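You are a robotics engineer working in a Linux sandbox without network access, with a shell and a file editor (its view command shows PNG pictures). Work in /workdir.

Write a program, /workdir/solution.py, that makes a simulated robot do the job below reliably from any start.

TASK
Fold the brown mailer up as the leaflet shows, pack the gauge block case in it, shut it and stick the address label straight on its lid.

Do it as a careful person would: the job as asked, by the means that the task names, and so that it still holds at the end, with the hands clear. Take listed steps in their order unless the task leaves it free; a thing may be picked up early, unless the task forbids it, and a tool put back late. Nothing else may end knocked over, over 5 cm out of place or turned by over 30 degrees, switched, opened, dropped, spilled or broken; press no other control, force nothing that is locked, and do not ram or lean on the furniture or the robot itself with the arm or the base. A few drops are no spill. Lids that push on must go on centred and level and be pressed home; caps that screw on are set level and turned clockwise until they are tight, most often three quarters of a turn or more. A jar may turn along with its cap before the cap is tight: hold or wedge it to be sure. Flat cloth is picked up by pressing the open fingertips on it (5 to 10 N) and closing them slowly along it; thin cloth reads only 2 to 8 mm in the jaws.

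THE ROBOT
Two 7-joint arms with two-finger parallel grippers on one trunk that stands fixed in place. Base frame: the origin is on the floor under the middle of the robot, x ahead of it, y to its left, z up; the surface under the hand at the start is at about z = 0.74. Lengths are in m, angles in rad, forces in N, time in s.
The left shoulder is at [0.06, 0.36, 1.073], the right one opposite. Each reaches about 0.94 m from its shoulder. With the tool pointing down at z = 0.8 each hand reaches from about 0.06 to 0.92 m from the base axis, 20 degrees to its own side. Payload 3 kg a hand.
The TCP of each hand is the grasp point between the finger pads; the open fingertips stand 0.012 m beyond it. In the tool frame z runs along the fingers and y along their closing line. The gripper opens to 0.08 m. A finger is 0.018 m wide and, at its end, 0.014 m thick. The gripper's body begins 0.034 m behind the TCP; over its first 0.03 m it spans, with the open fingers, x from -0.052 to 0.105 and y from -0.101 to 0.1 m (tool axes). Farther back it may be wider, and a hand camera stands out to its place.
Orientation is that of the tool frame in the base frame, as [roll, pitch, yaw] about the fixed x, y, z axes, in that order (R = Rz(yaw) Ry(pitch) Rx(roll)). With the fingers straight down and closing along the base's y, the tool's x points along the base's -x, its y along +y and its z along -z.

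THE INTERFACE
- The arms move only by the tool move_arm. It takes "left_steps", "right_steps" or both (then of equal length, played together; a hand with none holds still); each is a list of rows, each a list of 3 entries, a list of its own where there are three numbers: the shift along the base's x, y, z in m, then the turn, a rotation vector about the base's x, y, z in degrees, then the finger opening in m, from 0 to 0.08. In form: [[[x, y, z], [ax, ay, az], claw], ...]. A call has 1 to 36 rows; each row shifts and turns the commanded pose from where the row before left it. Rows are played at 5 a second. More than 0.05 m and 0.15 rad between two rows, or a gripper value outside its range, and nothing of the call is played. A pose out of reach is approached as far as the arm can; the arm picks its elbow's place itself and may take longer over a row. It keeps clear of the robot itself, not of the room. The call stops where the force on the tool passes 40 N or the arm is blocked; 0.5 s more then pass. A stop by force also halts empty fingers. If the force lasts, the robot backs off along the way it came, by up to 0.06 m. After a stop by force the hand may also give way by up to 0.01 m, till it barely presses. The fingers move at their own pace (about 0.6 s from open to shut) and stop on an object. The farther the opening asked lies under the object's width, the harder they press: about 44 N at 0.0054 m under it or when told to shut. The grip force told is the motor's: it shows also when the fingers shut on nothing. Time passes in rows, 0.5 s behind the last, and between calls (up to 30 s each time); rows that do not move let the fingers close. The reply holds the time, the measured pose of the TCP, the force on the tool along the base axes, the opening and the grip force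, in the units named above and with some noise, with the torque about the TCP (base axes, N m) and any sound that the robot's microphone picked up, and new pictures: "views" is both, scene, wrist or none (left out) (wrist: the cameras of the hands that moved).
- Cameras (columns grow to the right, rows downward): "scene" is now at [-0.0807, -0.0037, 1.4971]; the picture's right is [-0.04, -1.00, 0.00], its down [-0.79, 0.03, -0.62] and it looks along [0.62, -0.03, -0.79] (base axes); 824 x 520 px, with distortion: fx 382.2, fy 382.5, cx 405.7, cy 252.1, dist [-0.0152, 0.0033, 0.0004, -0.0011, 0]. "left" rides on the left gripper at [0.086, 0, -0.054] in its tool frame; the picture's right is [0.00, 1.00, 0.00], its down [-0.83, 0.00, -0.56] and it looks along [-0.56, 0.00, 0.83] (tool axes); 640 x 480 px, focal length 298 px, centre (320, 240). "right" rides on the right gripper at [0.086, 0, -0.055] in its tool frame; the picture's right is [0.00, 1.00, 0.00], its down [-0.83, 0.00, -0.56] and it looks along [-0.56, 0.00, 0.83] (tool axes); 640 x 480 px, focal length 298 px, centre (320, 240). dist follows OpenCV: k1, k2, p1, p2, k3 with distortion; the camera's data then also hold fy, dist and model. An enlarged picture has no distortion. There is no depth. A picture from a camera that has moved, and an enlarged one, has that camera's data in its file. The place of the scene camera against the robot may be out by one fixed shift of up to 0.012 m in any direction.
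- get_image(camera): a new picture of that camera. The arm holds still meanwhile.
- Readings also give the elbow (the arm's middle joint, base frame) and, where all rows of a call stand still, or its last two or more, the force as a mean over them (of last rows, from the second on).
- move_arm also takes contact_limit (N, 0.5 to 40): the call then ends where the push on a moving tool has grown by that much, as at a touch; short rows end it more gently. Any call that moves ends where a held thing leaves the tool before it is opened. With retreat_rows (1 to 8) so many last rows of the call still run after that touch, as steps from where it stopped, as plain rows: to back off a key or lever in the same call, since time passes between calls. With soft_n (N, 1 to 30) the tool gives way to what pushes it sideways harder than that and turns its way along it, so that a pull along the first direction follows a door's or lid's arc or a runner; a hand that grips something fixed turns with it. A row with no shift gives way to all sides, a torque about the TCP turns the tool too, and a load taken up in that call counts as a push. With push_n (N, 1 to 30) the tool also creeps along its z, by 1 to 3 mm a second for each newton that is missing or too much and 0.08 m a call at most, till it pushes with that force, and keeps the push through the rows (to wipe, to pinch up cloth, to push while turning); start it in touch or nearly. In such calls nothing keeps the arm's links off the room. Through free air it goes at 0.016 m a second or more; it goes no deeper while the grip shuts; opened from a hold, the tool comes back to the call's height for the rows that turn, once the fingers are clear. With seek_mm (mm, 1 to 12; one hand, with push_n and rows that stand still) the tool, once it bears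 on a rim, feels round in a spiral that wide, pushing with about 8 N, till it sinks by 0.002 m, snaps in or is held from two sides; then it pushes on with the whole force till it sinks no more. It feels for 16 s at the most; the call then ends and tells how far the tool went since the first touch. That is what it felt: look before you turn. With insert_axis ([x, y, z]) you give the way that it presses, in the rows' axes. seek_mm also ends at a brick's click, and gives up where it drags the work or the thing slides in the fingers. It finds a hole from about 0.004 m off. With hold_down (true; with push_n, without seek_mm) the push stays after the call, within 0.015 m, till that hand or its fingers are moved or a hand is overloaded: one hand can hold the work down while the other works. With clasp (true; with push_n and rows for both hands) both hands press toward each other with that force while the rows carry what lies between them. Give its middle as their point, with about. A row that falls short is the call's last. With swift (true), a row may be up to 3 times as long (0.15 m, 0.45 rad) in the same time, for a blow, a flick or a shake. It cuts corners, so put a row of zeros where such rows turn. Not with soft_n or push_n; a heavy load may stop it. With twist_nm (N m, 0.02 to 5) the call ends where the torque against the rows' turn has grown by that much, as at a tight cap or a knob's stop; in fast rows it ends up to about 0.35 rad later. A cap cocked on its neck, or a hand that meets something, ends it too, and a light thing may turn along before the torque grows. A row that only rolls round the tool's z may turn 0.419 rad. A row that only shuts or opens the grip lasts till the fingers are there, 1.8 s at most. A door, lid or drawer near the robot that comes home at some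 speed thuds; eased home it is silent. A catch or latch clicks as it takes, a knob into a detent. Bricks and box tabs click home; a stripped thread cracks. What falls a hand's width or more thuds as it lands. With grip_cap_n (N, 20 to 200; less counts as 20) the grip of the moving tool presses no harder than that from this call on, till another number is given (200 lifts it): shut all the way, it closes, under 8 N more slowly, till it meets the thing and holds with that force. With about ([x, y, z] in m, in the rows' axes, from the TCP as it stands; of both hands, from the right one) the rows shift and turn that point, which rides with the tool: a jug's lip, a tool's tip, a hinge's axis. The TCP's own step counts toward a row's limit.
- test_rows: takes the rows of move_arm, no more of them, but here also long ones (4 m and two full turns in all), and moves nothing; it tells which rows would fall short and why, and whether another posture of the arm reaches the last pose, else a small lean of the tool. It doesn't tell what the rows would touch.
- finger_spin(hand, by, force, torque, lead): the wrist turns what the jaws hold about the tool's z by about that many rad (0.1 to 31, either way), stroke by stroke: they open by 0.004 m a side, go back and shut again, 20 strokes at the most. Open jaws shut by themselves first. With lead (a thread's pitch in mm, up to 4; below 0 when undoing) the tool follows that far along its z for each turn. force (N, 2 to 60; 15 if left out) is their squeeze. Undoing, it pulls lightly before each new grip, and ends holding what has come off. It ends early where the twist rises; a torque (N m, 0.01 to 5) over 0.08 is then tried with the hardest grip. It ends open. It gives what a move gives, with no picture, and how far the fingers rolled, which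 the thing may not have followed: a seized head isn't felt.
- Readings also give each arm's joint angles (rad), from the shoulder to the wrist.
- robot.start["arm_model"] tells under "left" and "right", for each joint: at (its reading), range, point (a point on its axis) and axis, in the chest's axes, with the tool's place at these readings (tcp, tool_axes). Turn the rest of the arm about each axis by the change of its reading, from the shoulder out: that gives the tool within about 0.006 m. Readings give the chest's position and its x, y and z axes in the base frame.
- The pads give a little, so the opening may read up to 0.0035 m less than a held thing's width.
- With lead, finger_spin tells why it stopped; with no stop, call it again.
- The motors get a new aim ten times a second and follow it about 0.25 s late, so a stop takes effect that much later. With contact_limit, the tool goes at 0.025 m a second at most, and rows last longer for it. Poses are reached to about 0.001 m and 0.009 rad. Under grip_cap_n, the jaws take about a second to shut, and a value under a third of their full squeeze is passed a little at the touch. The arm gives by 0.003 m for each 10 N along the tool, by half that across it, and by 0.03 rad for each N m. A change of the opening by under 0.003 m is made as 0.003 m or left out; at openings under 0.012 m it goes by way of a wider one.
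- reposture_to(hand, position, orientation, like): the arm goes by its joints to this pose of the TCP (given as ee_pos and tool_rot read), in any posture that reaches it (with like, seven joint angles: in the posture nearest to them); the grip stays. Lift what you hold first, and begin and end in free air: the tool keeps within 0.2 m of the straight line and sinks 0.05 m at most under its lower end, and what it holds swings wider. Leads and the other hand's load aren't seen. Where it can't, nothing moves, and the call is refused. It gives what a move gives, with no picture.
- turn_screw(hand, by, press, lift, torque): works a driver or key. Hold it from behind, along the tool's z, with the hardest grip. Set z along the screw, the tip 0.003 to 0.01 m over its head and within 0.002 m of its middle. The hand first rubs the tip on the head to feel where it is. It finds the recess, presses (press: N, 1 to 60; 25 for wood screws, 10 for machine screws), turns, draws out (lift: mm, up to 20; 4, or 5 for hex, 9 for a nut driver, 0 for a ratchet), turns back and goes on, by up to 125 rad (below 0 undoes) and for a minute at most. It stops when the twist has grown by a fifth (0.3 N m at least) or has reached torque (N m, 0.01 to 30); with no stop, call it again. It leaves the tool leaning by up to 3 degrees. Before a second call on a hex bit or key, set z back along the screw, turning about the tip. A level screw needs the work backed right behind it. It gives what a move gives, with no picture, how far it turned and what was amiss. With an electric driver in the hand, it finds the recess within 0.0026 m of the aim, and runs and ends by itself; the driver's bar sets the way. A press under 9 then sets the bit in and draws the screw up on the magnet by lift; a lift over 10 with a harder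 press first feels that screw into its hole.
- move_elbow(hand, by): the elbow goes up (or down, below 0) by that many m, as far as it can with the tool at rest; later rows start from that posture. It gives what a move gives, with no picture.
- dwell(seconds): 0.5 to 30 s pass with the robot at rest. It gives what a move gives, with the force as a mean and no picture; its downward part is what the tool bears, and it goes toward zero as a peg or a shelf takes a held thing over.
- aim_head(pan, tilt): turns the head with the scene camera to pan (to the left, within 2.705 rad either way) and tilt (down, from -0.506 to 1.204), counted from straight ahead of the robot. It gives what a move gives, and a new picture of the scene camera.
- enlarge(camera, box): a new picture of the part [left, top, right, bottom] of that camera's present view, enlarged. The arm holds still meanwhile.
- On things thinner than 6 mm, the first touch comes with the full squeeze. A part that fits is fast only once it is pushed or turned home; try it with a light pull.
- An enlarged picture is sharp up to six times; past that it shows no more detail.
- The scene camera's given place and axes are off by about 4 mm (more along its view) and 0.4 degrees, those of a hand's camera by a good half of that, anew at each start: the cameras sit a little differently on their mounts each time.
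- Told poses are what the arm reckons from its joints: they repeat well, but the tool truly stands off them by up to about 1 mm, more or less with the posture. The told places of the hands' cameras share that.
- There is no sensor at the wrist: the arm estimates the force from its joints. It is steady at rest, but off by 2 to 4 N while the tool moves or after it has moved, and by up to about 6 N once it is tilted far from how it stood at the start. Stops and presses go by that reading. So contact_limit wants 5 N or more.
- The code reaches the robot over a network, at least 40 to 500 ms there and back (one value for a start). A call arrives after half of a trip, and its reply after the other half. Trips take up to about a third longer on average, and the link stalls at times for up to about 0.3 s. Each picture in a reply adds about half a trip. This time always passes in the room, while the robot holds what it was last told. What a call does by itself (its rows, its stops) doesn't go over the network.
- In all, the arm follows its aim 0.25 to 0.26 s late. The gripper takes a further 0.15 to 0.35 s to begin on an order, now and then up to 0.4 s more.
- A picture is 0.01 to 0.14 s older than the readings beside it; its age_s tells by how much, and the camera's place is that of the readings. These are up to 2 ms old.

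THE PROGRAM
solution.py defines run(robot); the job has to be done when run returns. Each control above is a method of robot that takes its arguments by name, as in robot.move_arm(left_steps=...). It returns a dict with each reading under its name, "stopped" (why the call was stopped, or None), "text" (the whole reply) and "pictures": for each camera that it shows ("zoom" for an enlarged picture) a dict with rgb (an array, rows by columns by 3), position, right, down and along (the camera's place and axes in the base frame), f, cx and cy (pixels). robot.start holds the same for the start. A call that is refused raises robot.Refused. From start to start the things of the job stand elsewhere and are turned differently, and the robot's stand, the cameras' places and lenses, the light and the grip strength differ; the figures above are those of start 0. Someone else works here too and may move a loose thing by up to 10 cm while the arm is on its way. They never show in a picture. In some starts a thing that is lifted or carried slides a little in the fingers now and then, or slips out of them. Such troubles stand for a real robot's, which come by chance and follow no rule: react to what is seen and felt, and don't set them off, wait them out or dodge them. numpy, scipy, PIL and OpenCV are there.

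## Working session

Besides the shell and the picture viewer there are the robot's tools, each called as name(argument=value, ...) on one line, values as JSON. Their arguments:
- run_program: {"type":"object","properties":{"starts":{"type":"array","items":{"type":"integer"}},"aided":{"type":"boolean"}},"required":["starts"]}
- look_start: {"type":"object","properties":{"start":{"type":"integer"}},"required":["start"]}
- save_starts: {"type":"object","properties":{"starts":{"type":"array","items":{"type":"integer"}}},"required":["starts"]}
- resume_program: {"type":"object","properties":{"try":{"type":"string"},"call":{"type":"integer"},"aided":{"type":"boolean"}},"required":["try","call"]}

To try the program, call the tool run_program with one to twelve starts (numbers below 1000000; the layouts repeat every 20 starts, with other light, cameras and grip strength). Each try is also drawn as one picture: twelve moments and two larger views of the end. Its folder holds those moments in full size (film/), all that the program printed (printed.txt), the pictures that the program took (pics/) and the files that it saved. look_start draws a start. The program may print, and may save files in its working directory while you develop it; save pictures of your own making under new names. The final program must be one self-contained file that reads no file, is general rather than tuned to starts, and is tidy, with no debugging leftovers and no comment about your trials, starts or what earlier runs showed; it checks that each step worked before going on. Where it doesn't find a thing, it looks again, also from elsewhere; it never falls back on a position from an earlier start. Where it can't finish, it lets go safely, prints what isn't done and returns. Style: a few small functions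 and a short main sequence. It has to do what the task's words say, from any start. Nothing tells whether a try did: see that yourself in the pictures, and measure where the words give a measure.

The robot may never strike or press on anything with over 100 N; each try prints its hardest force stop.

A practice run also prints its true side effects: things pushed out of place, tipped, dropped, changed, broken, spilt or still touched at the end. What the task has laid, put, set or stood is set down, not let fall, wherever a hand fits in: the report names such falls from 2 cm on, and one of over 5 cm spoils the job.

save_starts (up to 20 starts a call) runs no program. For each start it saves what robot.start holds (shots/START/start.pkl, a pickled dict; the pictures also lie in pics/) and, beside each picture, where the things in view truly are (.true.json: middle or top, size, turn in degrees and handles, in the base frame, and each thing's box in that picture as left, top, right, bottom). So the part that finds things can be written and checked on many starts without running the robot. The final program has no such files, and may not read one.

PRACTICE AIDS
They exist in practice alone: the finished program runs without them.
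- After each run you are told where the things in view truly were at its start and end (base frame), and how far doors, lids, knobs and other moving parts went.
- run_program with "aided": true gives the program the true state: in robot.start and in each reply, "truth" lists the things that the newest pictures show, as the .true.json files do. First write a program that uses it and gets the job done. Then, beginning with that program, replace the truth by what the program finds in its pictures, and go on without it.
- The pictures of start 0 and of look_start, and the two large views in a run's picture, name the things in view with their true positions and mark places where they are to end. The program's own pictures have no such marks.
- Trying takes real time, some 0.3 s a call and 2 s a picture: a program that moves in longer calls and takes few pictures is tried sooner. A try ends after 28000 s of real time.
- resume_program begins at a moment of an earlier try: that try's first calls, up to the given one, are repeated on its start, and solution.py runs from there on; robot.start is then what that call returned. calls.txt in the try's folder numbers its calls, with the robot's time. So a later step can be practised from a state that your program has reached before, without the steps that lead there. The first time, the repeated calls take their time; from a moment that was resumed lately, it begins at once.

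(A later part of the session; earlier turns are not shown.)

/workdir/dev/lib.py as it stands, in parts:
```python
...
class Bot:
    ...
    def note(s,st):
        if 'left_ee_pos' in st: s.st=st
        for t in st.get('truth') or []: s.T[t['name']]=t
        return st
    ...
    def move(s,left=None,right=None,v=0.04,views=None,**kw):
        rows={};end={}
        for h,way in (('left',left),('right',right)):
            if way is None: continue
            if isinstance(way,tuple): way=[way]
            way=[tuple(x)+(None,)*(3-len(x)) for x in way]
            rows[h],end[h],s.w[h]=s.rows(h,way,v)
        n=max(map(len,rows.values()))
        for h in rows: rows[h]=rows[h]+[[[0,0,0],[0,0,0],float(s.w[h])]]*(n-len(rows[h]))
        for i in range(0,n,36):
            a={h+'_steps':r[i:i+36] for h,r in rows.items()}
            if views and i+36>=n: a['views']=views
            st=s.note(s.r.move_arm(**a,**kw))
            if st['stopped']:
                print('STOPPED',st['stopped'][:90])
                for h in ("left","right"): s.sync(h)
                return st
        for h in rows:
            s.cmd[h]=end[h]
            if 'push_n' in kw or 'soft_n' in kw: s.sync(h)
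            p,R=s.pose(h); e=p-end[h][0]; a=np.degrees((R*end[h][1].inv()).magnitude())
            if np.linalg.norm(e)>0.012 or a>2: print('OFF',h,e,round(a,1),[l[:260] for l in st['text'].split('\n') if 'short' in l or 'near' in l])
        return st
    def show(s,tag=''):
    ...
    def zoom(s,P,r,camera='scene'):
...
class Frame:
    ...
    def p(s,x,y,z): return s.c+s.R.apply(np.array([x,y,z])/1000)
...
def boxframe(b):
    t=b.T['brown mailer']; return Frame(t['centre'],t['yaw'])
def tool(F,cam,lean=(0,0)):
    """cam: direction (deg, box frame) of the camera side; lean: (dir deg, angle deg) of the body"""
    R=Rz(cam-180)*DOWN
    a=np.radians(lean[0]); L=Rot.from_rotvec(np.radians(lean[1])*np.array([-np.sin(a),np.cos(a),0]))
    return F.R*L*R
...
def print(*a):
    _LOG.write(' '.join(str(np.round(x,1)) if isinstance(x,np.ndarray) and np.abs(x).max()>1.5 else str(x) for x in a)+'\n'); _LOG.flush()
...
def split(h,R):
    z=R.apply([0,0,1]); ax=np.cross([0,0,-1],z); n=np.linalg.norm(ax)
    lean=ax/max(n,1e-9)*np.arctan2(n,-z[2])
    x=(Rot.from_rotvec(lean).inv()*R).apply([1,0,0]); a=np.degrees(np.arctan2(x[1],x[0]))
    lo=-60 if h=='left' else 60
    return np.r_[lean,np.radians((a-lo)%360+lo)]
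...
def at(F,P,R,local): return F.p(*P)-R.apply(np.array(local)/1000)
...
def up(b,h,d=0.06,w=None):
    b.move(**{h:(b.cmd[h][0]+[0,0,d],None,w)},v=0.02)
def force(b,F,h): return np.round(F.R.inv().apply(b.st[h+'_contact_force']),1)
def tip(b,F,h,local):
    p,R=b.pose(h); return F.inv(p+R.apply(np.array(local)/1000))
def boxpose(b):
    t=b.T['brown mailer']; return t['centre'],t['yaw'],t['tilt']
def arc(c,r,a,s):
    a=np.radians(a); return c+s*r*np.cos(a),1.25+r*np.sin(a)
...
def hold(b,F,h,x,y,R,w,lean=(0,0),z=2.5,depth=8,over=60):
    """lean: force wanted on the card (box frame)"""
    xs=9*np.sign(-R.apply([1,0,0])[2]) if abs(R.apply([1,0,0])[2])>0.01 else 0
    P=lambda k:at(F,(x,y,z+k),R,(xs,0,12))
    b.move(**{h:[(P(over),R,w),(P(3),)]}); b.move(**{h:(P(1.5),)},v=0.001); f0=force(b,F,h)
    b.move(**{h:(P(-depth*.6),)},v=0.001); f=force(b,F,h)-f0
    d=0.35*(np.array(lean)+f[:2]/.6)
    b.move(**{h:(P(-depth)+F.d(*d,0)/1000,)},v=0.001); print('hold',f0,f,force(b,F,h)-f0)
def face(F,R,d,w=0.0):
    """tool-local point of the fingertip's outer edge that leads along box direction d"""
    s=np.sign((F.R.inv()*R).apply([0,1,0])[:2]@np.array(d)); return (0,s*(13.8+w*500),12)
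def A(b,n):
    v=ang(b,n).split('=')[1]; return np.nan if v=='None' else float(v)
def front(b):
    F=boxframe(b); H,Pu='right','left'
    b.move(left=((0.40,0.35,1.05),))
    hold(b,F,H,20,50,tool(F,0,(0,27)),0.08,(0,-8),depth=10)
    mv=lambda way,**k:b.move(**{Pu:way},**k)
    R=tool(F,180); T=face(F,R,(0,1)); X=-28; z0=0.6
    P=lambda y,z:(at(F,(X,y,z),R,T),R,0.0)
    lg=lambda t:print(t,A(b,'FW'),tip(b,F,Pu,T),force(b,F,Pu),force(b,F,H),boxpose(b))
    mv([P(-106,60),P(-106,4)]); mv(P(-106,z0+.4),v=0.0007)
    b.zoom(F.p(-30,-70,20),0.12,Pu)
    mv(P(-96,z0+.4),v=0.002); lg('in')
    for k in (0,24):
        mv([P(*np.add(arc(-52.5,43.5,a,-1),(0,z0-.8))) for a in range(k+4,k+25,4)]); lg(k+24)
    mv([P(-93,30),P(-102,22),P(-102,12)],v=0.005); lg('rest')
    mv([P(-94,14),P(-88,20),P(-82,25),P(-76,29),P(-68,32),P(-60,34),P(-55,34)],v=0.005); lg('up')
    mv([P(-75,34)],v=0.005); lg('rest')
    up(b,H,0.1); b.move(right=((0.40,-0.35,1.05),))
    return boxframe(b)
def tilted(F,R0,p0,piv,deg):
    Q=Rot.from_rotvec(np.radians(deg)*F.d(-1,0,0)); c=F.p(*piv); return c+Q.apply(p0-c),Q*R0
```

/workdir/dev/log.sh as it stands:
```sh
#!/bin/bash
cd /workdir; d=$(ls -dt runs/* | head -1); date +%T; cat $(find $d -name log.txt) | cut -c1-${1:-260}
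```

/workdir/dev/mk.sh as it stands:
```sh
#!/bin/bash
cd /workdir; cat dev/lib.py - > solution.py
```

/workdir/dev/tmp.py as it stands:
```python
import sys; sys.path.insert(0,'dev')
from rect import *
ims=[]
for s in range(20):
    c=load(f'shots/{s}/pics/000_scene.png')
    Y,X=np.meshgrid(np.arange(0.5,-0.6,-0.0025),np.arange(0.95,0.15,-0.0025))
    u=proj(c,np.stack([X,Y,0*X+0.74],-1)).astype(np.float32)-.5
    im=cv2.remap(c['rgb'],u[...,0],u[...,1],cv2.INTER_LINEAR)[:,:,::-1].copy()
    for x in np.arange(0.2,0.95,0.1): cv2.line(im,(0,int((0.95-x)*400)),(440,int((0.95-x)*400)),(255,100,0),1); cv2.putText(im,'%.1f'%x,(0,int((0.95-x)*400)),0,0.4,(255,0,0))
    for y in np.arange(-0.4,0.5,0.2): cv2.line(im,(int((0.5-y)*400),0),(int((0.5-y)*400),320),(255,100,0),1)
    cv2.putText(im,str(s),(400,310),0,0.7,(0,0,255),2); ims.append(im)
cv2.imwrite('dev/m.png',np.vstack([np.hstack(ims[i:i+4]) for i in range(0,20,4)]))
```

View /workdir/dev/m.png

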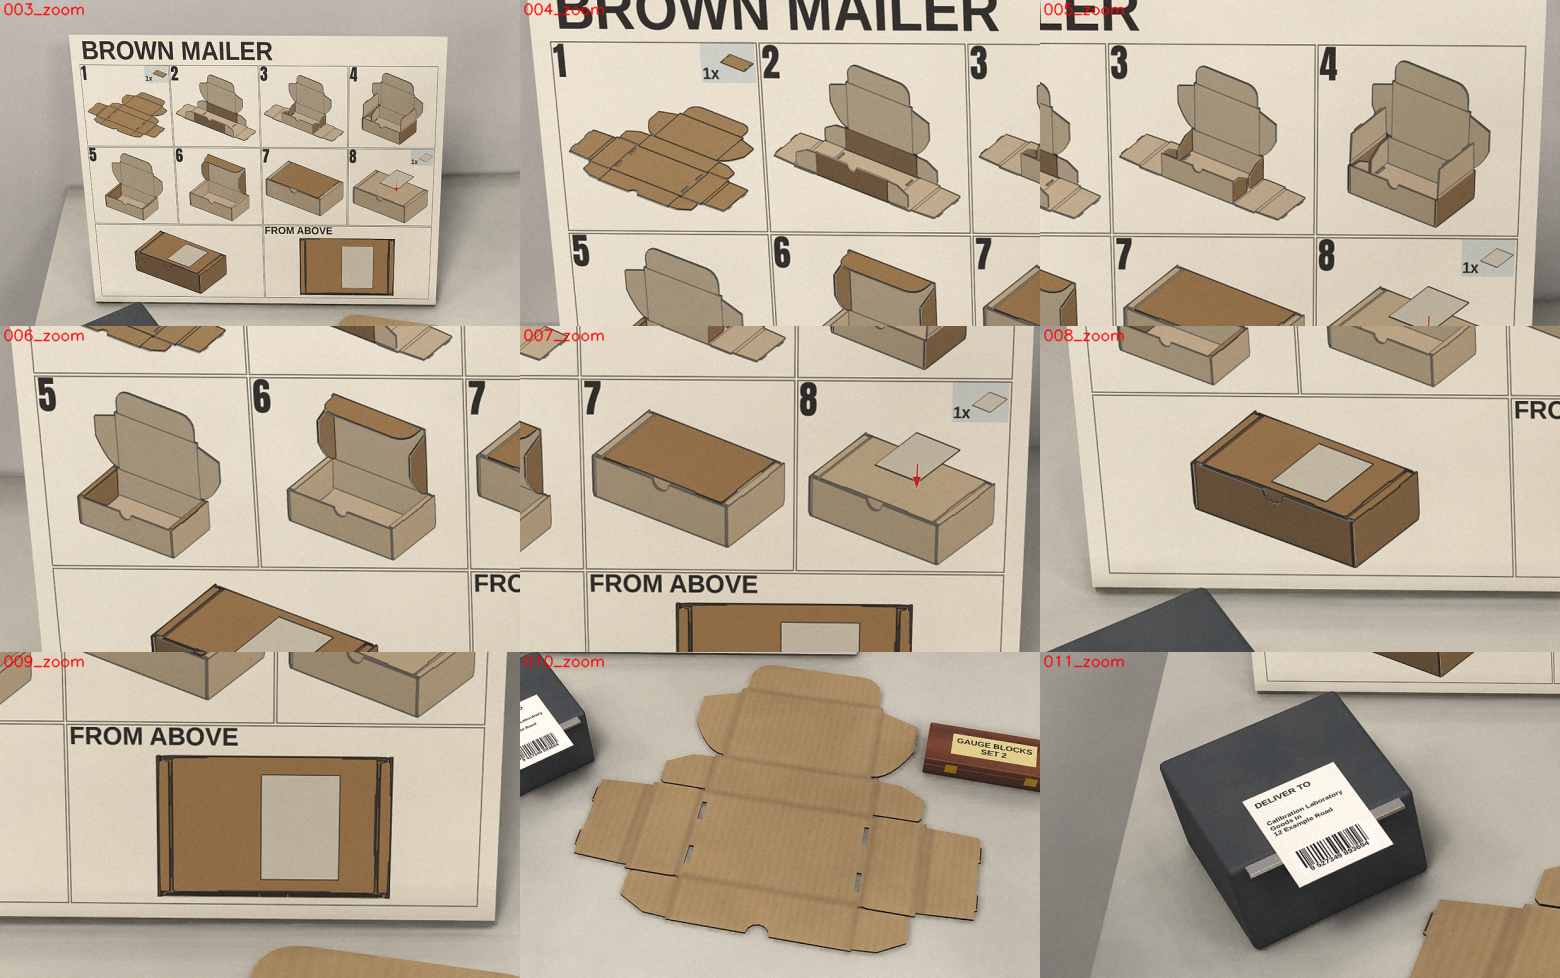

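```bash
cd /workdir; python3 - <<'E'
s=open('dev/lib.py').read()
i=s.index('def front(b):'); j=s.index('def tilted')
new='''def front(b):
    F=boxframe(b); H,Pu='right','left'
    b.move(left=((0.40,0.35,1.05),))
    hold(b,F,H,20,50,tool(F,0,(0,27)),0.08,(0,-8),depth=11)
    mv=lambda way,**k:b.move(**{Pu:way},**k)
    R=tool(F,180); T=face(F,R,(0,1)); X=-28; z0=1.3
    P=lambda y,z:(at(F,(X,y,z),R,T),R,0.0)
    lg=lambda t:print(t,A(b,'FW'),tip(b,F,Pu,T),force(b,F,Pu),force(b,F,H),boxpose(b))
    mv([P(-104,60),P(-104,4)]); mv(P(-104,z0),v=0.0007)
    b.zoom(F.p(-30,-70,20),0.12,Pu); lg('down')
    mv([P(-101,z0),P(-96,z0+.7)],v=0.001); lg('in')
    for k in (0,24):
        mv([P(*np.add(arc(-52.5,43.5,a,-1),(0,.6))) for a in range(k+4,k+25,4)]); lg(k+24)
    mv([P(-93,30),P(-102,22),P(-102,12)],v=0.005); lg('rest')
    mv([P(-94,14),P(-88,20),P(-82,25),P(-76,29),P(-68,32),P(-60,34),P(-55,34)],v=0.005); lg('up')
    mv([P(-75,34)],v=0.005); lg('rest')
    up(b,H,0.1); b.move(right=((0.40,-0.35,1.05),))
    return boxframe(b)
'''
open('dev/lib.py','w').write(s[:i]+new+s[j:])
E
tail -30 solution.py
```

```text
    mv=lambda way,**k:b.move(**{Pu:way},**k)
    R=tool(F,180); T=face(F,R,(0,1)); X=-28; z0=0.6
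    P=lambda y,z:(at(F,(X,y,z),R,T),R,0.0)
    lg=lambda t:print(t,A(b,'FW'),tip(b,F,Pu,T),force(b,F,Pu),force(b,F,H),boxpose(b))
    mv([P(-106,60),P(-106,4)]); mv(P(-106,z0+.4),v=0.0007)
    b.zoom(F.p(-30,-70,20),0.12,Pu)
    mv(P(-96,z0+.4),v=0.002); lg('in')
    for k in (0,24):
        mv([P(*np.add(arc(-52.5,43.5,a,-1),(0,z0-.8))) for a in range(k+4,k+25,4)]); lg(k+24)
    mv([P(-93,30),P(-102,22),P(-102,12)],v=0.005); lg('rest')
    mv([P(-94,14),P(-88,20),P(-82,25),P(-76,29),P(-68,32),P(-60,34),P(-55,34)],v=0.005); lg('up')
    mv([P(-75,34)],v=0.005); lg('rest')
    up(b,H,0.1); b.move(right=((0.40,-0.35,1.05),))
    return boxframe(b)
def tilted(F,R0,p0,piv,deg):
    Q=Rot.from_rotvec(np.radians(deg)*F.d(-1,0,0)); c=F.p(*piv); return c+Q.apply(p0-c),Q*R0
def run(robot):
    b=Bot(robot); F=front(b); h='left'; R=tool(F,180)
    b.move(left=[(F.p(-28,-95,80),R,0.05),(F.p(-35,-58,80),),(F.p(-35,-58,35),)],v=0.02)
    b.zoom(F.p(0,-40,20),0.12,h)
    p0=F.p(-35,-52.5,35)
    b.move(left=[(p0,R,0.03),(p0,R,0.0),(p0,R,0.0),(p0,R,0.0),(p0,R,0.0)])
    lg=lambda t:print(t,A(b,'FW'),force(b,F,h),np.round(F.R.inv().apply(b.st[h+'_moment']),2),b.st[h+'_gripper_width'],boxpose(b))
    lg('grip')
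    for top in (5,10,15,20):
        b.move(left=[tilted(F,R,p0,(0,-52.5,1.4),a) for a in np.linspace(0,top,4)[1:]]); lg(top)
        b.move(left=[tilted(F,R,p0,(0,-52.5,1.4),a) for a in np.linspace(top,top-15,4)[1:]]); lg(top-15)
        b.move(left=[(None,None,0.025)]*4); lg('open')
        b.move(left=[(p0,R,0.025),(p0,R,0.0),(p0,R,0.0),(p0,R,0.0),(p0,R,0.0)]); lg('grip')
    b.zoom(F.p(0,-40,20),0.12,h)
```

```bash
cd /workdir; sed -n '/^def run/,$p' solution.py > dev/tmp.py; dev/mk.sh < dev/tmp.py
```

```text
(no output)
```

run_program(starts=[0], aided=true)

```text
start 0: the program ran to its end; ended at 73 s after 36 calls; force stops 0; side effects: none; picture: runs/025_start0/film.png
truly, at the start (base frame, m): brown mailer middle [0.465, -0.039, 0.741], turned -104.0 degrees; gauge block case middle [0.558, -0.265, 0.752], turned -106.0 degrees; brown mailer inside top [0.469, -0.04, 0.743], turned -104.0 degrees; address label middle [0.559, 0.198, 0.815], turned -59.0 degrees; label feeder middle [0.596, 0.221, 0.777], turned -59.0 degrees; brown mailer left inner wall middle [0.506, 0.124, 0.741], turned to 0.0 degrees (shut 90.0, open 0.0); brown mailer right wall top middle [0.43, -0.176, 0.741], turned to 0.0 degrees (shut 90.0, open 0.0); brown mailer right inner wall middle [0.424, -0.202, 0.741], turned to 0.0 degrees (shut 90.0, open 0.0); brown mailer right back ear middle [0.512, -0.162, 0.741], turned to 0.0 degrees (shut 90.0, open 0.0); brown mailer left wall top middle [0.499, 0.097, 0.741], turned to 0.0 degrees (shut 90.0, open 0.0); brown mailer right outer wall middle [0.437, -0.149, 0.741], turned to -0.0 degrees (shut 90.0, open 0.0); brown mailer left outer wall middle [0.492, 0.07, 0.741], turned to -0.0 degrees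 (shut 90.0, open 0.0); small round plug gauge middle [0.48, -0.407, 0.786], turned -90.0 degrees; brown mailer right lid wing middle [0.591, -0.169, 0.741], turned to 0.0 degrees (shut 90.0, open 0.0); brown mailer left back ear middle [0.564, 0.046, 0.741], turned to 0.0 degrees (shut 90.0, open 0.0); brown mailer right front ear middle [0.365, -0.125, 0.741], turned to -0.0 degrees (shut 90.0, open 0.0)
truly, at the end (base frame, m): brown mailer middle [0.472, -0.043, 0.742], turned -105.0 degrees; gauge block case middle [0.558, -0.265, 0.752], turned -106.0 degrees; brown mailer inside top [0.476, -0.044, 0.743], turned -105.0 degrees; address label middle [0.559, 0.198, 0.815], turned -59.0 degrees; brown mailer front wall middle [0.401, -0.023, 0.752], turned to 26.7 degrees (shut 90.0, open 0.0); brown mailer left front ear middle [0.43, 0.08, 0.752], turned to 0.0 degrees (shut 90.0, open 0.0); brown mailer left outer wall middle [0.502, 0.066, 0.742], turned to 0.1 degrees (shut 90.0, open 0.0); brown mailer left wall top middle [0.509, 0.093, 0.742], turned to -0.0 degrees (shut 90.0, open 0.0); brown mailer back wall middle [0.547, -0.063, 0.742], turned to -0.4 degrees (shut 90.0, open 0.0); brown mailer left inner wall middle [0.516, 0.119, 0.742], turned to -0.0 degrees (shut 90.0, open 0.0); brown mailer right front ear middle [0.373, -0.127, 0.752], turned to 0.0 degrees (shut 90.0, open 0.0); brown mailer left back ear middle [0.573, 0.041, 0.742], turned to 0.2 degrees (shut 90.0, open 0.0); brown mailer right outer wall middle [0.442, -0.152, 0.742], turned to 0.3 degrees (shut 90.0, open 0.0); brown mailer right wall top middle [0.435, -0.179, 0.742], turned to -0.1 degrees (shut 90.0, open 0.0); brown mailer right back ear middle [0.517, -0.167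, 0.742], turned to 0.1 degrees (shut 90.0, open 0.0); brown mailer lid middle [0.619, -0.083, 0.742], turned to -0.0 degrees (shut 90.0, open 0.0)
truly, parts that move: brown mailer left inner wall turns from 90 (shut) to 0 (open) degrees: 0 at the start, 0 to 0 on the way, -0 at the end; brown mailer right wall top turns from 90 (shut) to 0 (open) degrees: 0 at the start, -0.1 to 0 on the way, -0.1 at the end; brown mailer right inner wall turns from 90 (shut) to 0 (open) degrees: 0 at the start, 0 to 0 on the way, -0 at the end; brown mailer right back ear turns from 90 (shut) to 0 (open) degrees: 0 at the start, 0 to 0.1 on the way, 0.1 at the end; brown mailer left wall top turns from 90 (shut) to 0 (open) degrees: 0 at the start, 0 to 0 on the way, -0 at the end; brown mailer right outer wall turns from 90 (shut) to 0 (open) degrees: -0 at the start, -0 to 0.8 on the way, 0.3 at the end; brown mailer left outer wall turns from 90 (shut) to 0 (open) degrees: -0 at the start, -0 to 0.1 on the way, 0.1 at the end; brown mailer right lid wing turns from 90 (shut) to 0 (open) degrees: 0 at the start, 0 to 0 on the way, 0 at the end
```

```bash
cd /workdir; dev/log.sh
```

```text
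13:44:33
hold [-2.1  1.3  0.2] [ 0.5 -1.3 16.4] [-0.9  5.8 25.3]
down 0.0 [ -27.8 -104.     0.8] [-0.5  1.3  1.5] [-3.   6.6 25.6] ([0.465, -0.039, 0.741], -104.0, 0)
in 0.0 [ -28.6 -100.4    0.7] [-1.4 -8.8  3.4] [-3.2  7.  25.3] ([0.465, -0.039, 0.741], -104.0, 0)
24 18.1 [-29.2 -97.5  15.7] [-0.5 -9.4 -1.8] [-3.1  7.  25.2] ([0.465, -0.039, 0.741], -104.0, 0)
48 41.7 [-29.2 -87.4  32.9] [ -2.4 -14.2   4.9] [-3.4  7.5 25. ] ([0.465, -0.039, 0.741], -104.0, 0)
rest 16.7 [ -28.2 -103.    11.6] [0.4 1.2 2.5] [-3.1  6.6 25.6] ([0.465, -0.039, 0.741], -104.0, 0)
up 73.4 [-27.7 -62.7  33.8] [ 0.4 -6.2  5. ] [-2.8  9.5 24.5] ([0.468, -0.041, 0.741], -105.0, 0)
rest 49.6 [-28.1 -81.1  32.2] [-0.8  0.3  0.6] [-2.8  9.3 24.5] ([0.468, -0.041, 0.741], -105.0, 0)
grip 26.7 [-1.5 -0.7  1.7] [ 0.08 -0.24 -0.03] 0.0 ([0.485, -0.047, 0.742], -106.0, 0)
5 26.7 [-0.3  0.   1.2] [-0.1  -0.01 -0.06] 0.0 ([0.485, -0.047, 0.742], -106.0, 0)
-10 26.2 [-2.3  1.6  2.2] [-0.2  -0.2  -0.05] 0.0 ([0.484, -0.047, 0.742], -105.0, 0)
open 23.6 [-1.8  1.9  2.7] [-0.28 -0.23 -0.01] 0.0248 ([0.472, -0.044, 0.743], -105.0, 2)
grip 26.7 [-1.7  0.   0.7] [-0.06 -0.14 -0.14] 0.0 ([0.472, -0.043, 0.742], -105.0, 0)
10 26.7 [-0.5 -0.1  1.1] [-0.05  0.08  0.  ] 0.0 ([0.472, -0.043, 0.742], -105.0, 0)
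-5 26.7 [-0.9  2.3  0.9] [-0.28 -0.06 -0.03] 0.0 ([0.472, -0.043, 0.742], -105.0, 0)
open 26.4 [-0.7  2.3  1.3] [-0.28 -0.06 -0.02] 0.0248 ([0.472, -0.043, 0.742], -105.0, 0)
grip 26.7 [-0.4 -0.3  1.1] [-0.06 -0.07  0.02] 0.0 ([0.472, -0.043, 0.742], -105.0, 0)
15 26.7 [-1.3  0.8  0.9] [-0.06 -0.14  0.06] 0.0 ([0.472, -0.043, 0.742], -105.0, 0)
0 26.7 [ 0.   0.  -0.6] [-0.1   0.05 -0.07] 0.0 ([0.472, -0.043, 0.742], -105.0, 0)
open 26.7 [ 0.2  0.3 -0.3] [-0.14  0.08 -0.06] 0.0248 ([0.472, -0.043, 0.742], -105.0, 0)
grip 26.7 [ 0.1  0.  -0.3] [-0.12  0.05 -0.06] 0.0 ([0.472, -0.043, 0.742], -105.0, 0)
20 26.7 [-0.6 -1.1  2.1] [ 0.12  0.05 -0.04] 0.0 ([0.472, -0.043, 0.742], -105.0, 0)
5 26.7 [-1.4  0.4  1. ] [-0.07 -0.1  -0.02] 0.0 ([0.472, -0.043, 0.742], -105.0, 0)
open 26.7 [-1.2  0.5  0.9] [-0.03 -0.12 -0.02] 0.0248 ([0.472, -0.043, 0.742], -105.0, 0)
grip 26.7 [-1.   0.2  1. ] [-0.03 -0.14 -0.03] 0.0 ([0.472, -0.043, 0.742], -105.0, 0)
```

```bash
cd /workdir; cut -c1-110 runs/025_start0/calls.txt | head -16
dev/mk.sh <<'E'
def run(robot):
    b=Bot(robot); F=boxframe(b); H,Pu='right','left'
    b.move(left=((0.40,0.35,1.05),))
    hold(b,F,H,20,50,tool(F,0,(0,27)),0.08,(0,-8),depth=11)
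    mv=lambda way,**k:b.move(**{Pu:way},**k)
    R=tool(F,180); T=face(F,R,(0,1)); X=-28; z0=1.3
    P=lambda y,z:(at(F,(X,y,z),R,T),R,0.0)
    lg=lambda t:print(t,A(b,'FW'),tip(b,F,Pu,T),force(b,F,Pu),force(b,F,H),boxpose(b))
    mv([P(-104,60),P(-104,4)]); mv(P(-104,z0),v=0.0007)
    b.zoom(F.p(-30,-70,20),0.12,Pu); lg('down')
    mv([P(-101,z0),P(-96,z0+.7)],v=0.001); lg('in')
    rad=lambda a:np.interp(a,[0,25,45,65,90,130],[43.5,43.5,45,44,39,38])
    Q=lambda a:P(*np.add(arc(-52.5,rad(a),a,-1),(0,.6)))
    for k in range(0,96,16):
        mv([Q(a) for a in range(k+4,k+17,4)]); lg(k+16)
    Q=lambda a:P(*arc(-52.5,38,a,-1))
    a0=96
    for top in (96,104,112,120,128):
        mv([Q(a) for a in range(a0,top+1,4)]); lg(('top',top))
        for k in (8,16,24,32,40):
            mv([Q(top-k+4),Q(top-k)]); lg(top-k)
        a0=top-40
    mv([Q(a) for a in range(a0,top+1,4)]); lg(('top',top))
    b.note(robot.dwell(seconds=10)); lg('dwell')
    for k in (8,16,24,32,40):
        mv([Q(top-k+4),Q(top-k)]); lg(top-k)
    for i in range(3): b.note(robot.dwell(seconds=10)); lg('dwell')
E
```

```text
1 2.7 s move_arm
2 6.9 s move_arm
3 8.1 s move_arm
4 10.7 s move_arm
5 12.7 s move_arm
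6 17.1 s move_arm
7 19.5 s move_arm
8 19.8 s enlarge
9 22.6 s move_arm
10 24.6 s move_arm
11 26.6 s move_arm
12 29.0 s move_arm
13 32.4 s move_arm
14 34.0 s move_arm
15 35.8 s move_arm
16 38.6 s move_arm
```

run_program(starts=[0], aided=true)

```text
start 0: the program ran to its end; ended at 130 s after 55 calls; force stops 0; side effects: mailer is still touched; mailer back is still touched; mailer lid is still touched; picture: runs/026_start0/film.png
truly, at the start (base frame, m): brown mailer middle [0.465, -0.039, 0.741], turned -104.0 degrees; gauge block case middle [0.558, -0.265, 0.752], turned -106.0 degrees; brown mailer inside top [0.469, -0.04, 0.743], turned -104.0 degrees; address label middle [0.559, 0.198, 0.815], turned -59.0 degrees; label feeder middle [0.596, 0.221, 0.777], turned -59.0 degrees; brown mailer left inner wall middle [0.506, 0.124, 0.741], turned to 0.0 degrees (shut 90.0, open 0.0); brown mailer right wall top middle [0.43, -0.176, 0.741], turned to 0.0 degrees (shut 90.0, open 0.0); brown mailer right inner wall middle [0.424, -0.202, 0.741], turned to 0.0 degrees (shut 90.0, open 0.0); brown mailer right back ear middle [0.512, -0.162, 0.741], turned to 0.0 degrees (shut 90.0, open 0.0); brown mailer left wall top middle [0.499, 0.097, 0.741], turned to 0.0 degrees (shut 90.0, open 0.0); brown mailer right outer wall middle [0.437, -0.149, 0.741], turned to -0.0 degrees (shut 90.0, open 0.0); brown mailer left outer wall middle [0.492, 0.07, 0.741], turned to -0.0 degrees (shut 90.0, open 0.0); small round plug gauge middle [0.48, -0.407, 0.786], turned -90.0 degrees; brown mailer right lid wing middle [0.591, -0.169, 0.741], turned to 0.0 degrees (shut 90.0, open 0.0); brown mailer left back ear middle [0.564, 0.046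, 0.741], turned to 0.0 degrees (shut 90.0, open 0.0); brown mailer right front ear middle [0.365, -0.125, 0.741], turned to -0.0 degrees (shut 90.0, open 0.0)
truly, at the end (base frame, m): brown mailer middle [0.465, -0.039, 0.741], turned -104.0 degrees; gauge block case middle [0.558, -0.265, 0.752], turned -106.0 degrees; brown mailer inside top [0.468, -0.04, 0.743], turned -104.0 degrees; address label middle [0.559, 0.198, 0.815], turned -59.0 degrees; brown mailer back wall middle [0.539, -0.059, 0.741], turned to -0.0 degrees (shut 90.0, open 0.0); brown mailer front wall middle [0.397, -0.022, 0.758], turned to 43.4 degrees (shut 90.0, open 0.0); brown mailer left front ear middle [0.424, 0.082, 0.757], turned to -0.0 degrees (shut 90.0, open 0.0); brown mailer right back ear middle [0.511, -0.162, 0.742], turned to 0.1 degrees (shut 90.0, open 0.0); brown mailer lid middle [0.612, -0.077, 0.741], turned to 0.0 degrees (shut 90.0, open 0.0); brown mailer right outer wall middle [0.436, -0.149, 0.742], turned to 0.0 degrees (shut 90.0, open 0.0); brown mailer left back ear middle [0.565, 0.046, 0.742], turned to 0.1 degrees (shut 90.0, open 0.0); brown mailer right lid wing middle [0.59, -0.169, 0.742], turned to 0.1 degrees (shut 90.0, open 0.0); brown mailer right wall top middle [0.429, -0.176, 0.742], turned to -0.0 degrees (shut 90.0, open 0.0); brown mailer left outer wall middle [0.493, 0.07, 0.741], turned to 0.0 degrees (shut 90.0, open 0.0); brown mailer right front ear middle [0.371, -0.126, 0.757], turned to 0.0 degrees (shut 90.0, open 0.0); brown mailer left lid wing middle [0.637, 0.014, 0.742], turned to 0.1 degrees (shut 90.0, open 0.0)
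truly, parts that move: brown mailer left inner wall turns from 90 (shut) to 0 (open) degrees: 0 at the start, 0 to 0 on the way, 0 at the end; brown mailer right wall top turns from 90 (shut) to 0 (open) degrees: 0 at the start, 0 to 0 on the way, -0 at the end; brown mailer right inner wall turns from 90 (shut) to 0 (open) degrees: 0 at the start, 0 to 0 on the way, -0 at the end; brown mailer right back ear turns from 90 (shut) to 0 (open) degrees: 0 at the start, 0 to 0.1 on the way, 0.1 at the end; brown mailer left wall top turns from 90 (shut) to 0 (open) degrees: 0 at the start, 0 to 0 on the way, -0 at the end; brown mailer right outer wall turns from 90 (shut) to 0 (open) degrees: -0 at the start, -0 to -0 on the way, 0 at the end; brown mailer left outer wall turns from 90 (shut) to 0 (open) degrees: -0 at the start, -0 to -0 on the way, 0 at the end; brown mailer right lid wing turns from 90 (shut) to 0 (open) degrees: 0 at the start, 0 to 0.1 on the way, 0.1 at the end
```

```bash
cd /workdir; dev/log.sh
```

```text
13:47:55
hold [-2.1  1.3  0.2] [ 0.5 -1.3 16.4] [-0.9  5.8 25.3]
down 0.0 [ -27.8 -104.     0.8] [-0.5  1.3  1.5] [-3.   6.6 25.6] ([0.465, -0.039, 0.741], -104.0, 0)
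in 0.0 [ -28.6 -100.4    0.7] [-1.4 -8.8  3.4] [-3.2  7.  25.3] ([0.465, -0.039, 0.741], -104.0, 0)
16 11.5 [-28.6 -99.3  10.5] [-1.2 -7.8 -3. ] [-2.7  7.1 25. ] ([0.465, -0.039, 0.741], -104.0, 0)
32 26.1 [-29.  -95.   21.8] [ -2.7 -10.7   0.1] [-3.2  7.  25.4] ([0.465, -0.039, 0.741], -104.0, 0)
48 41.6 [-29.1 -87.9  33.1] [ -1.1 -10.3   3.2] [-3.2  7.1 24.9] ([0.465, -0.039, 0.741], -104.0, 0)
64 59.9 [-28.9 -76.1  42.8] [-4.1 -9.9  9.9] [-3.2  7.4 24.8] ([0.465, -0.039, 0.741], -104.0, 0)
80 79.0 [-27.9 -61.5  42.9] [-1.5 -4.6  5.6] [-3.2  7.4 24.9] ([0.465, -0.039, 0.741], -104.0, 0)
OFF left [-0.0128  0.0029  0.0018] 0.1 []
96 79.0 [-27.7 -61.5  42.3] [-1.4 -3.5  5. ] [-3.2  6.9 25.3] ([0.465, -0.039, 0.741], -104.0, 0)
OFF left [-0.0129  0.003   0.0022] 0.1 []
('top', 96) 79.0 [-27.7 -61.8  41.2] [-1.1 -3.5  4.6] [-3.   6.8 25.4] ([0.465, -0.039, 0.741], -104.0, 0)
OFF left [-0.0126  0.003   0.0005] 0.2 []
88 72.9 [-27.8 -66.7  39.7] [ 0.3 -1.6  2.8] [-3.3  7.2 24.7] ([0.465, -0.039, 0.741], -104.0, 0)
80 67.9 [-28.6 -71.1  39. ] [ 0.6 -0.3  0.1] [-3.   6.7 26. ] ([0.465, -0.039, 0.741], -104.0, 0)
OFF left [-0.0121  0.0032  0.0004] 0.2 []
72 60.6 [-28.1 -76.8  37.8] [-0.5  0.3  0.7] [-3.6  6.8 25.1] ([0.465, -0.039, 0.741], -104.0, 0)
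64 54.7 [-28.4 -81.   36.3] [0.4 0.9 0.5] [-2.9  6.6 26.1] ([0.465, -0.039, 0.741], -104.0, 0)
56 47.7 [-28.5 -85.7  33.3] [-0.4  0.8  1.1] [-3.   6.5 25.6] ([0.465, -0.039, 0.741], -104.0, 0)
OFF left [-0.0175  0.0042  0.0025] 0.2 []
('top', 104) 79.6 [-27.8 -61.3  40.6] [-0.7 -5.2  4.3] [-3.   6.7 25.3] ([0.465, -0.039, 0.741], -104.0, 0)
OFF left [-0.0175  0.0049  0.0011] 0.2 []
96 73.5 [-28.5 -66.7  40.1] [-1.6  0.1  0.3] [-3.2  6.3 25.6] ([0.465, -0.039, 0.741], -104.0, 0)
OFF left [-0.0167  0.0039  0.0015] 0.2 []
88 68.4 [-27.7 -70.9  40.7] [-0.9  0.1 -0.1] [-2.7  6.3 25.9] ([0.465, -0.039, 0.741], -104.0, 0)
OFF left [-0.017   0.0045  0.0016] 0.2 []
80 60.8 [-28.2 -76.7  40.3] [-1.4  0.6 -0.5] [-2.7  6.2 26.2] ([0.465, -0.039, 0.741], -104.0, 0)
OFF left [-0.0166  0.0043  0.0017] 0.2 []
72 54.4 [-28.1 -81.4  39.1] [-1.2  0.3  0. ] [-2.7  6.  26.1] ([0.465, -0.039, 0.741], -104.0, 0)
OFF left [-0.0163  0.0041  0.0016] 0.2 []
64 43.5 [-28. -86.  37.] [-1.1  1.4  1.1] [-2.9  6.4 26.1] ([0.465, -0.039, 0.741], -104.0, 0)
OFF left [-0.0212  0.006   0.0032] 0.2 []
('top', 112) 43.5 [-28.7 -60.3  39.7] [0.5 0.2 1.6] [-3.1  6.2 25.6] ([0.465, -0.039, 0.741], -104.0, 0)
OFF left [-0.0215  0.0062  0.003 ] 0.2 []
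104 43.5 [-28.8 -65.7  41.1] [0.3 2.6 1.3] [-2.7  6.4 25.2] ([0.465, -0.039, 0.741], -104.0, 0)
OFF left [-0.0218  0.006   0.0039] 0.1 []
96 43.5 [-28.5 -71.1  42.9] [0.5 1.6 2.4] [-2.8  5.8 26.2] ([0.465, -0.039, 0.741], -104.0, 0)
OFF left [-0.0213  0.0051  0.0037] 0.2 []
88 43.5 [-27.8 -75.7  42.9] [0.  0.8 1.6] [-3.   6.1 25.8] ([0.465, -0.039, 0.741], -104.0, 0)
OFF left [-0.0212  0.0058  0.0036] 0.1 []
80 43.5 [-28.5 -81.1  42.3] [-0.9  0.5  1.3] [-3.2  6.1 25.5] ([0.465, -0.039, 0.741], -104.0, 0)
OFF left [-0.0219  0.006   0.0034] 0.2 []
72 43.5 [-28.5 -87.   40.8] [-0.7  1.4  0.7] [-2.9  6.2 25.4] ([0.465, -0.039, 0.741], -104.0, 0)
OFF left [-0.0259  0.0071  0.0057] 0.2 []
('top', 120) 43.5 [-28.6 -60.3  39.9] [-1.   0.   1.2] [-2.9  6.  25.5] ([0.465, -0.039, 0.741], -104.0, 0)
OFF left [-0.0264  0.0069  0.0059] 0.2 []
112 43.5 [-28.4 -65.5  42.4] [-1.3  1.5  1.3] [-3.   6.4 25.1] ([0.465, -0.039, 0.741], -104.0, 0)
OFF left [-0.0266  0.0069  0.0059] 0.2 []
104 43.5 [-28.3 -70.8  44. ] [-1.9  1.1  2.2] [-2.7  5.7 25.9] ([0.465, -0.039, 0.741], -104.0, 0)
OFF left [-0.0262  0.0074  0.0055] 0.2 []
96 43.5 [-28.8 -75.7  44.5] [-1.3  0.5  0.9] [-3.   5.9 25.8] ([0.465, -0.039, 0.741], -104.0, 0)
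OFF left [-0.0262  0.0066  0.0056] 0.1 []
88 43.5 [-28.1 -80.8  44.8] [-0.3  0.2  1.5] [-2.9  5.9 25.4] ([0.465, -0.039, 0.741], -104.0, 0)
OFF left [-0.0264  0.0067  0.0055] 0.2 []
80 43.5 [-28.1 -86.4  44.2] [-0.2  0.7  1. ] [-2.9  5.8 25.3] ([0.465, -0.039, 0.741], -104.0, 0)
OFF left [-0.031   0.0082  0.0087] 0.2 []
('top', 128) 43.5 [-28.4 -61.2  39.9] [-1.3 -0.7  0.9] [-2.6  5.6 25.5] ([0.465, -0.039, 0.741], -104.0, 0)
OFF left [-0.0303  0.0083  0.0086] 0.2 []
120 43.5 [-28.7 -64.9  42.8] [-0.5  0.1  1. ] [-2.9  6.  25.3] ([0.465, -0.039, 0.741], -104.0, 0)
OFF left [-0.0304  0.0076  0.009 ] 0.2 []
112 43.5 [-28.1 -69.6  45.5] [0.1 0.5 0. ] [-3.1  5.9 25.2] ([0.465, -0.039, 0.741], -104.0, 0)
OFF left [-0.0309  0.0078  0.0088] 0.1 []
104 43.5 [-28.1 -75.2  46.9] [-0.8  1.3  1.1] [-2.4  5.7 26.2] ([0.465, -0.039, 0.741], -104.0, 0)
OFF left [-0.0309  0.0079  0.0088] 0.1 []
96 43.5 [-28.1 -80.4  47.8] [-0.5  1.2  1.5] [-2.6  5.5 25.8] ([0.465, -0.039, 0.741], -104.0, 0)
OFF left [-0.0304  0.0082  0.009 ] 0.2 []
88 43.5 [-28.6 -85.3  48.2] [ 0.5  0.9 -0.2] [-2.8  5.9 25.2] ([0.465, -0.039, 0.741], -104.0, 0)
OFF left [-0.0302  0.008   0.0083] 0.1 []
('top', 128) 43.5 [-28.4 -60.4  39.5] [-0.5 -0.8  1. ] [-2.5  5.5 26. ] ([0.465, -0.039, 0.741], -104.0, 0)
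dwell 43.5 [-28.3 -60.7  39.7] [-0.8 -0.7  1. ] [-2.7  5.3 25.8] ([0.465, -0.039, 0.741], -104.0, 0)
OFF left [-0.0305  0.0081  0.0083] 0.1 []
120 43.5 [-28.5 -65.   42.5] [-1.1  0.8  0.1] [-3.   5.5 25.1] ([0.465, -0.039, 0.741], -104.0, 0)
OFF left [-0.0311  0.0076  0.0086] 0.1 []
112 43.5 [-27.9 -70.3  45.1] [ 0.3  0.7 -0.5] [-2.7  5.5 25.6] ([0.465, -0.039, 0.741], -104.0, 0)
OFF left [-0.0304  0.0081  0.0088] 0.2 []
104 43.5 [-28.5 -74.8  46.9] [-0.5  1.5 -0.5] [-2.5  5.7 25.2] ([0.465, -0.039, 0.741], -104.0, 0)
OFF left [-0.0302  0.008   0.0093] 0.1 []
96 43.5 [-28.4 -79.8  48.3] [-0.3  1.6  0.1] [-2.8  5.5 26. ] ([0.465, -0.039, 0.741], -104.0, 0)
OFF left [-0.0307  0.008   0.0088] 0.1 []
88 43.5 [-28.3 -85.5  48. ] [-1.2  1.   1.4] [-2.7  5.4 25.5] ([0.465, -0.039, 0.741], -104.0, 0)
dwell 43.4 [-28.4 -85.5  48. ] [-1.4  0.9  1.2] [-2.7  5.1 25.8] ([0.465, -0.039, 0.741], -104.0, 0)
dwell 43.4 [-28.4 -85.5  48. ] [-1.1  0.8  1.3] [-2.7  5.  25.8] ([0.465, -0.039, 0.741], -104.0, 0)
dwell 43.4 [-28.4 -85.5  48. ] [-1.2  0.7  1.3] [-2.6  4.7 25.8] ([0.465, -0.039, 0.741], -104.0, 0)
```

```bash
cd /workdir; python3 - <<'E'
s=open('dev/lib.py').read()
s=s.replace("""if np.linalg.norm(e)>0.012 or a>2: print('OFF',h,e,round(a,1),[l[:260] for l in st['text'].split('\\n') if 'short' in l or 'near' in l])""",
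"""why=[l[:200] for l in st['text'].split('\\n') if 'reach' in l or 'meet' in l or 'short' in l]
            if why or np.linalg.norm(e)>0.016 or a>3:
                print('OFF',h,e,round(a,1),why)
                if why: raise SystemError('blocked')""")
open('dev/lib.py','w').write(s)
E
dev/mk.sh <<'E'
def run(robot):
    b=Bot(robot); F=boxframe(b); H,Pu='right','left'
    b.move(left=((0.40,0.35,1.05),))
    hold(b,F,H,50,50,tool(F,0,(0,27)),0.08,(0,-8),depth=11)
    mv=lambda way,**k:b.move(**{Pu:way},**k)
    R=tool(F,180); T=face(F,R,(0,1)); X=-24; z0=1.3
    P=lambda y,z:(at(F,(X,y,z),R,T),R,0.0)
    lg=lambda t:print(t,A(b,'FW'),tip(b,F,Pu,T),force(b,F,Pu),boxpose(b))
    mv([P(-104,60),P(-104,4)]); mv(P(-104,z0),v=0.0007)
    b.zoom(F.p(-30,-70,20),0.12,Pu); lg('down')
    mv([P(-101,z0),P(-96,z0+.7)],v=0.001); lg('in')
    rad=lambda a:np.interp(a,[0,25,45,65,90,130],[43.5,43.5,45,44,39,38])
    Q=lambda a:P(*np.add(arc(-52.5,rad(a),a,-1),(0,.6)))
    for k in range(0,96,32):
        mv([Q(a) for a in range(k+4,k+33,4)]); lg(k+32)
    Q=lambda a:P(*arc(-52.5,38,a,-1))
    a0=96
    for top in (96,120,144,168):
        for k in range(a0,top,16): mv([Q(a) for a in range(k+4,min(top,k+16)+1,4)]); lg(('up',min(top,k+16)))
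        last=999
        for k in range(12,100,12):
            mv([Q(top-k+8),Q(top-k+4),Q(top-k)]); lg(top-k); a0=top-k
            if abs(A(b,'FW')-last)<8: break
            last=A(b,'FW')
E
```

```text
(no output)
```

run_program(starts=[0], aided=true)

```text
start 0: the program ran to its end; ended at 70 s after 39 calls; force stops 1, the hardest at 40 N; side effects: mailer is still touched; mailer front is still touched; mailer back is still touched; picture: runs/027_start0/film.png
truly, at the start (base frame, m): brown mailer middle [0.465, -0.039, 0.741], turned -104.0 degrees; gauge block case middle [0.558, -0.265, 0.752], turned -106.0 degrees; brown mailer inside top [0.469, -0.04, 0.743], turned -104.0 degrees; address label middle [0.559, 0.198, 0.815], turned -59.0 degrees; label feeder middle [0.596, 0.221, 0.777], turned -59.0 degrees; brown mailer left inner wall middle [0.506, 0.124, 0.741], turned to 0.0 degrees (shut 90.0, open 0.0); brown mailer right wall top middle [0.43, -0.176, 0.741], turned to 0.0 degrees (shut 90.0, open 0.0); brown mailer right inner wall middle [0.424, -0.202, 0.741], turned to 0.0 degrees (shut 90.0, open 0.0); brown mailer right back ear middle [0.512, -0.162, 0.741], turned to 0.0 degrees (shut 90.0, open 0.0); brown mailer left wall top middle [0.499, 0.097, 0.741], turned to 0.0 degrees (shut 90.0, open 0.0); brown mailer right outer wall middle [0.437, -0.149, 0.741], turned to -0.0 degrees (shut 90.0, open 0.0); brown mailer left outer wall middle [0.492, 0.07, 0.741], turned to -0.0 degrees (shut 90.0, open 0.0); small round plug gauge middle [0.48, -0.407, 0.786], turned -90.0 degrees; brown mailer right lid wing middle [0.591, -0.169, 0.741], turned to 0.0 degrees (shut 90.0, open 0.0); brown mailer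 left back ear middle [0.564, 0.046, 0.741], turned to 0.0 degrees (shut 90.0, open 0.0); brown mailer right front ear middle [0.365, -0.125, 0.741], turned to -0.0 degrees (shut 90.0, open 0.0)
truly, at the end (base frame, m): brown mailer middle [0.501, -0.061, 0.741], turned -119.0 degrees; gauge block case middle [0.543, -0.296, 0.752], turned -114.0 degrees; brown mailer inside top [0.504, -0.063, 0.743], turned -119.0 degrees; address label middle [0.559, 0.198, 0.815], turned -59.0 degrees; brown mailer front wall middle [0.447, -0.032, 0.764], turned to 68.5 degrees (shut 90.0, open 0.0); brown mailer back wall middle [0.569, -0.098, 0.741], turned to -0.0 degrees (shut 90.0, open 0.0); brown mailer right outer wall middle [0.447, -0.16, 0.742], turned to 0.1 degrees (shut 90.0, open 0.0); brown mailer right back ear middle [0.516, -0.191, 0.742], turned to 0.3 degrees (shut 90.0, open 0.0); brown mailer left front ear middle [0.499, 0.063, 0.763], turned to -0.0 degrees (shut 90.0, open 0.0); brown mailer right wall top middle [0.434, -0.185, 0.742], turned to -0.0 degrees (shut 90.0, open 0.0); brown mailer right front ear middle [0.396, -0.126, 0.763], turned to 0.0 degrees (shut 90.0, open 0.0); brown mailer lid middle [0.635, -0.134, 0.742], turned to 0.0 degrees (shut 90.0, open 0.0); brown mailer right inner wall middle [0.42, -0.209, 0.742], turned to -0.0 degrees (shut 90.0, open 0.0); brown mailer left outer wall middle [0.555, 0.038, 0.742], turned to 0.2 degrees (shut 90.0, open 0.0); brown mailer right lid wing middle [0.591, -0.217, 0.742], turned to 0.2 degrees (shut 90.0, open 0.0); brown mailer left back ear middle [0.619, -0.003, 0.742], turned to 0.1 degrees (shut 90.0, open 0.0)
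truly, parts that move: brown mailer left inner wall turns from 90 (shut) to 0 (open) degrees: 0 at the start, 0 to 0 on the way, 0 at the end; brown mailer right wall top turns from 90 (shut) to 0 (open) degrees: 0 at the start, 0 to 0 on the way, -0 at the end; brown mailer right inner wall turns from 90 (shut) to 0 (open) degrees: 0 at the start, 0 to 0 on the way, -0 at the end; brown mailer right back ear turns from 90 (shut) to 0 (open) degrees: 0 at the start, 0 to 0.3 on the way, 0.3 at the end; brown mailer left wall top turns from 90 (shut) to 0 (open) degrees: 0 at the start, 0 to 0 on the way, -0 at the end; brown mailer right outer wall turns from 90 (shut) to 0 (open) degrees: -0 at the start, -0 to 0.7 on the way, 0.1 at the end; brown mailer left outer wall turns from 90 (shut) to 0 (open) degrees: -0 at the start, -0 to 0.3 on the way, 0.2 at the end; brown mailer right lid wing turns from 90 (shut) to 0 (open) degrees: 0 at the start, 0 to 0.3 on the way, 0.2 at the end
```

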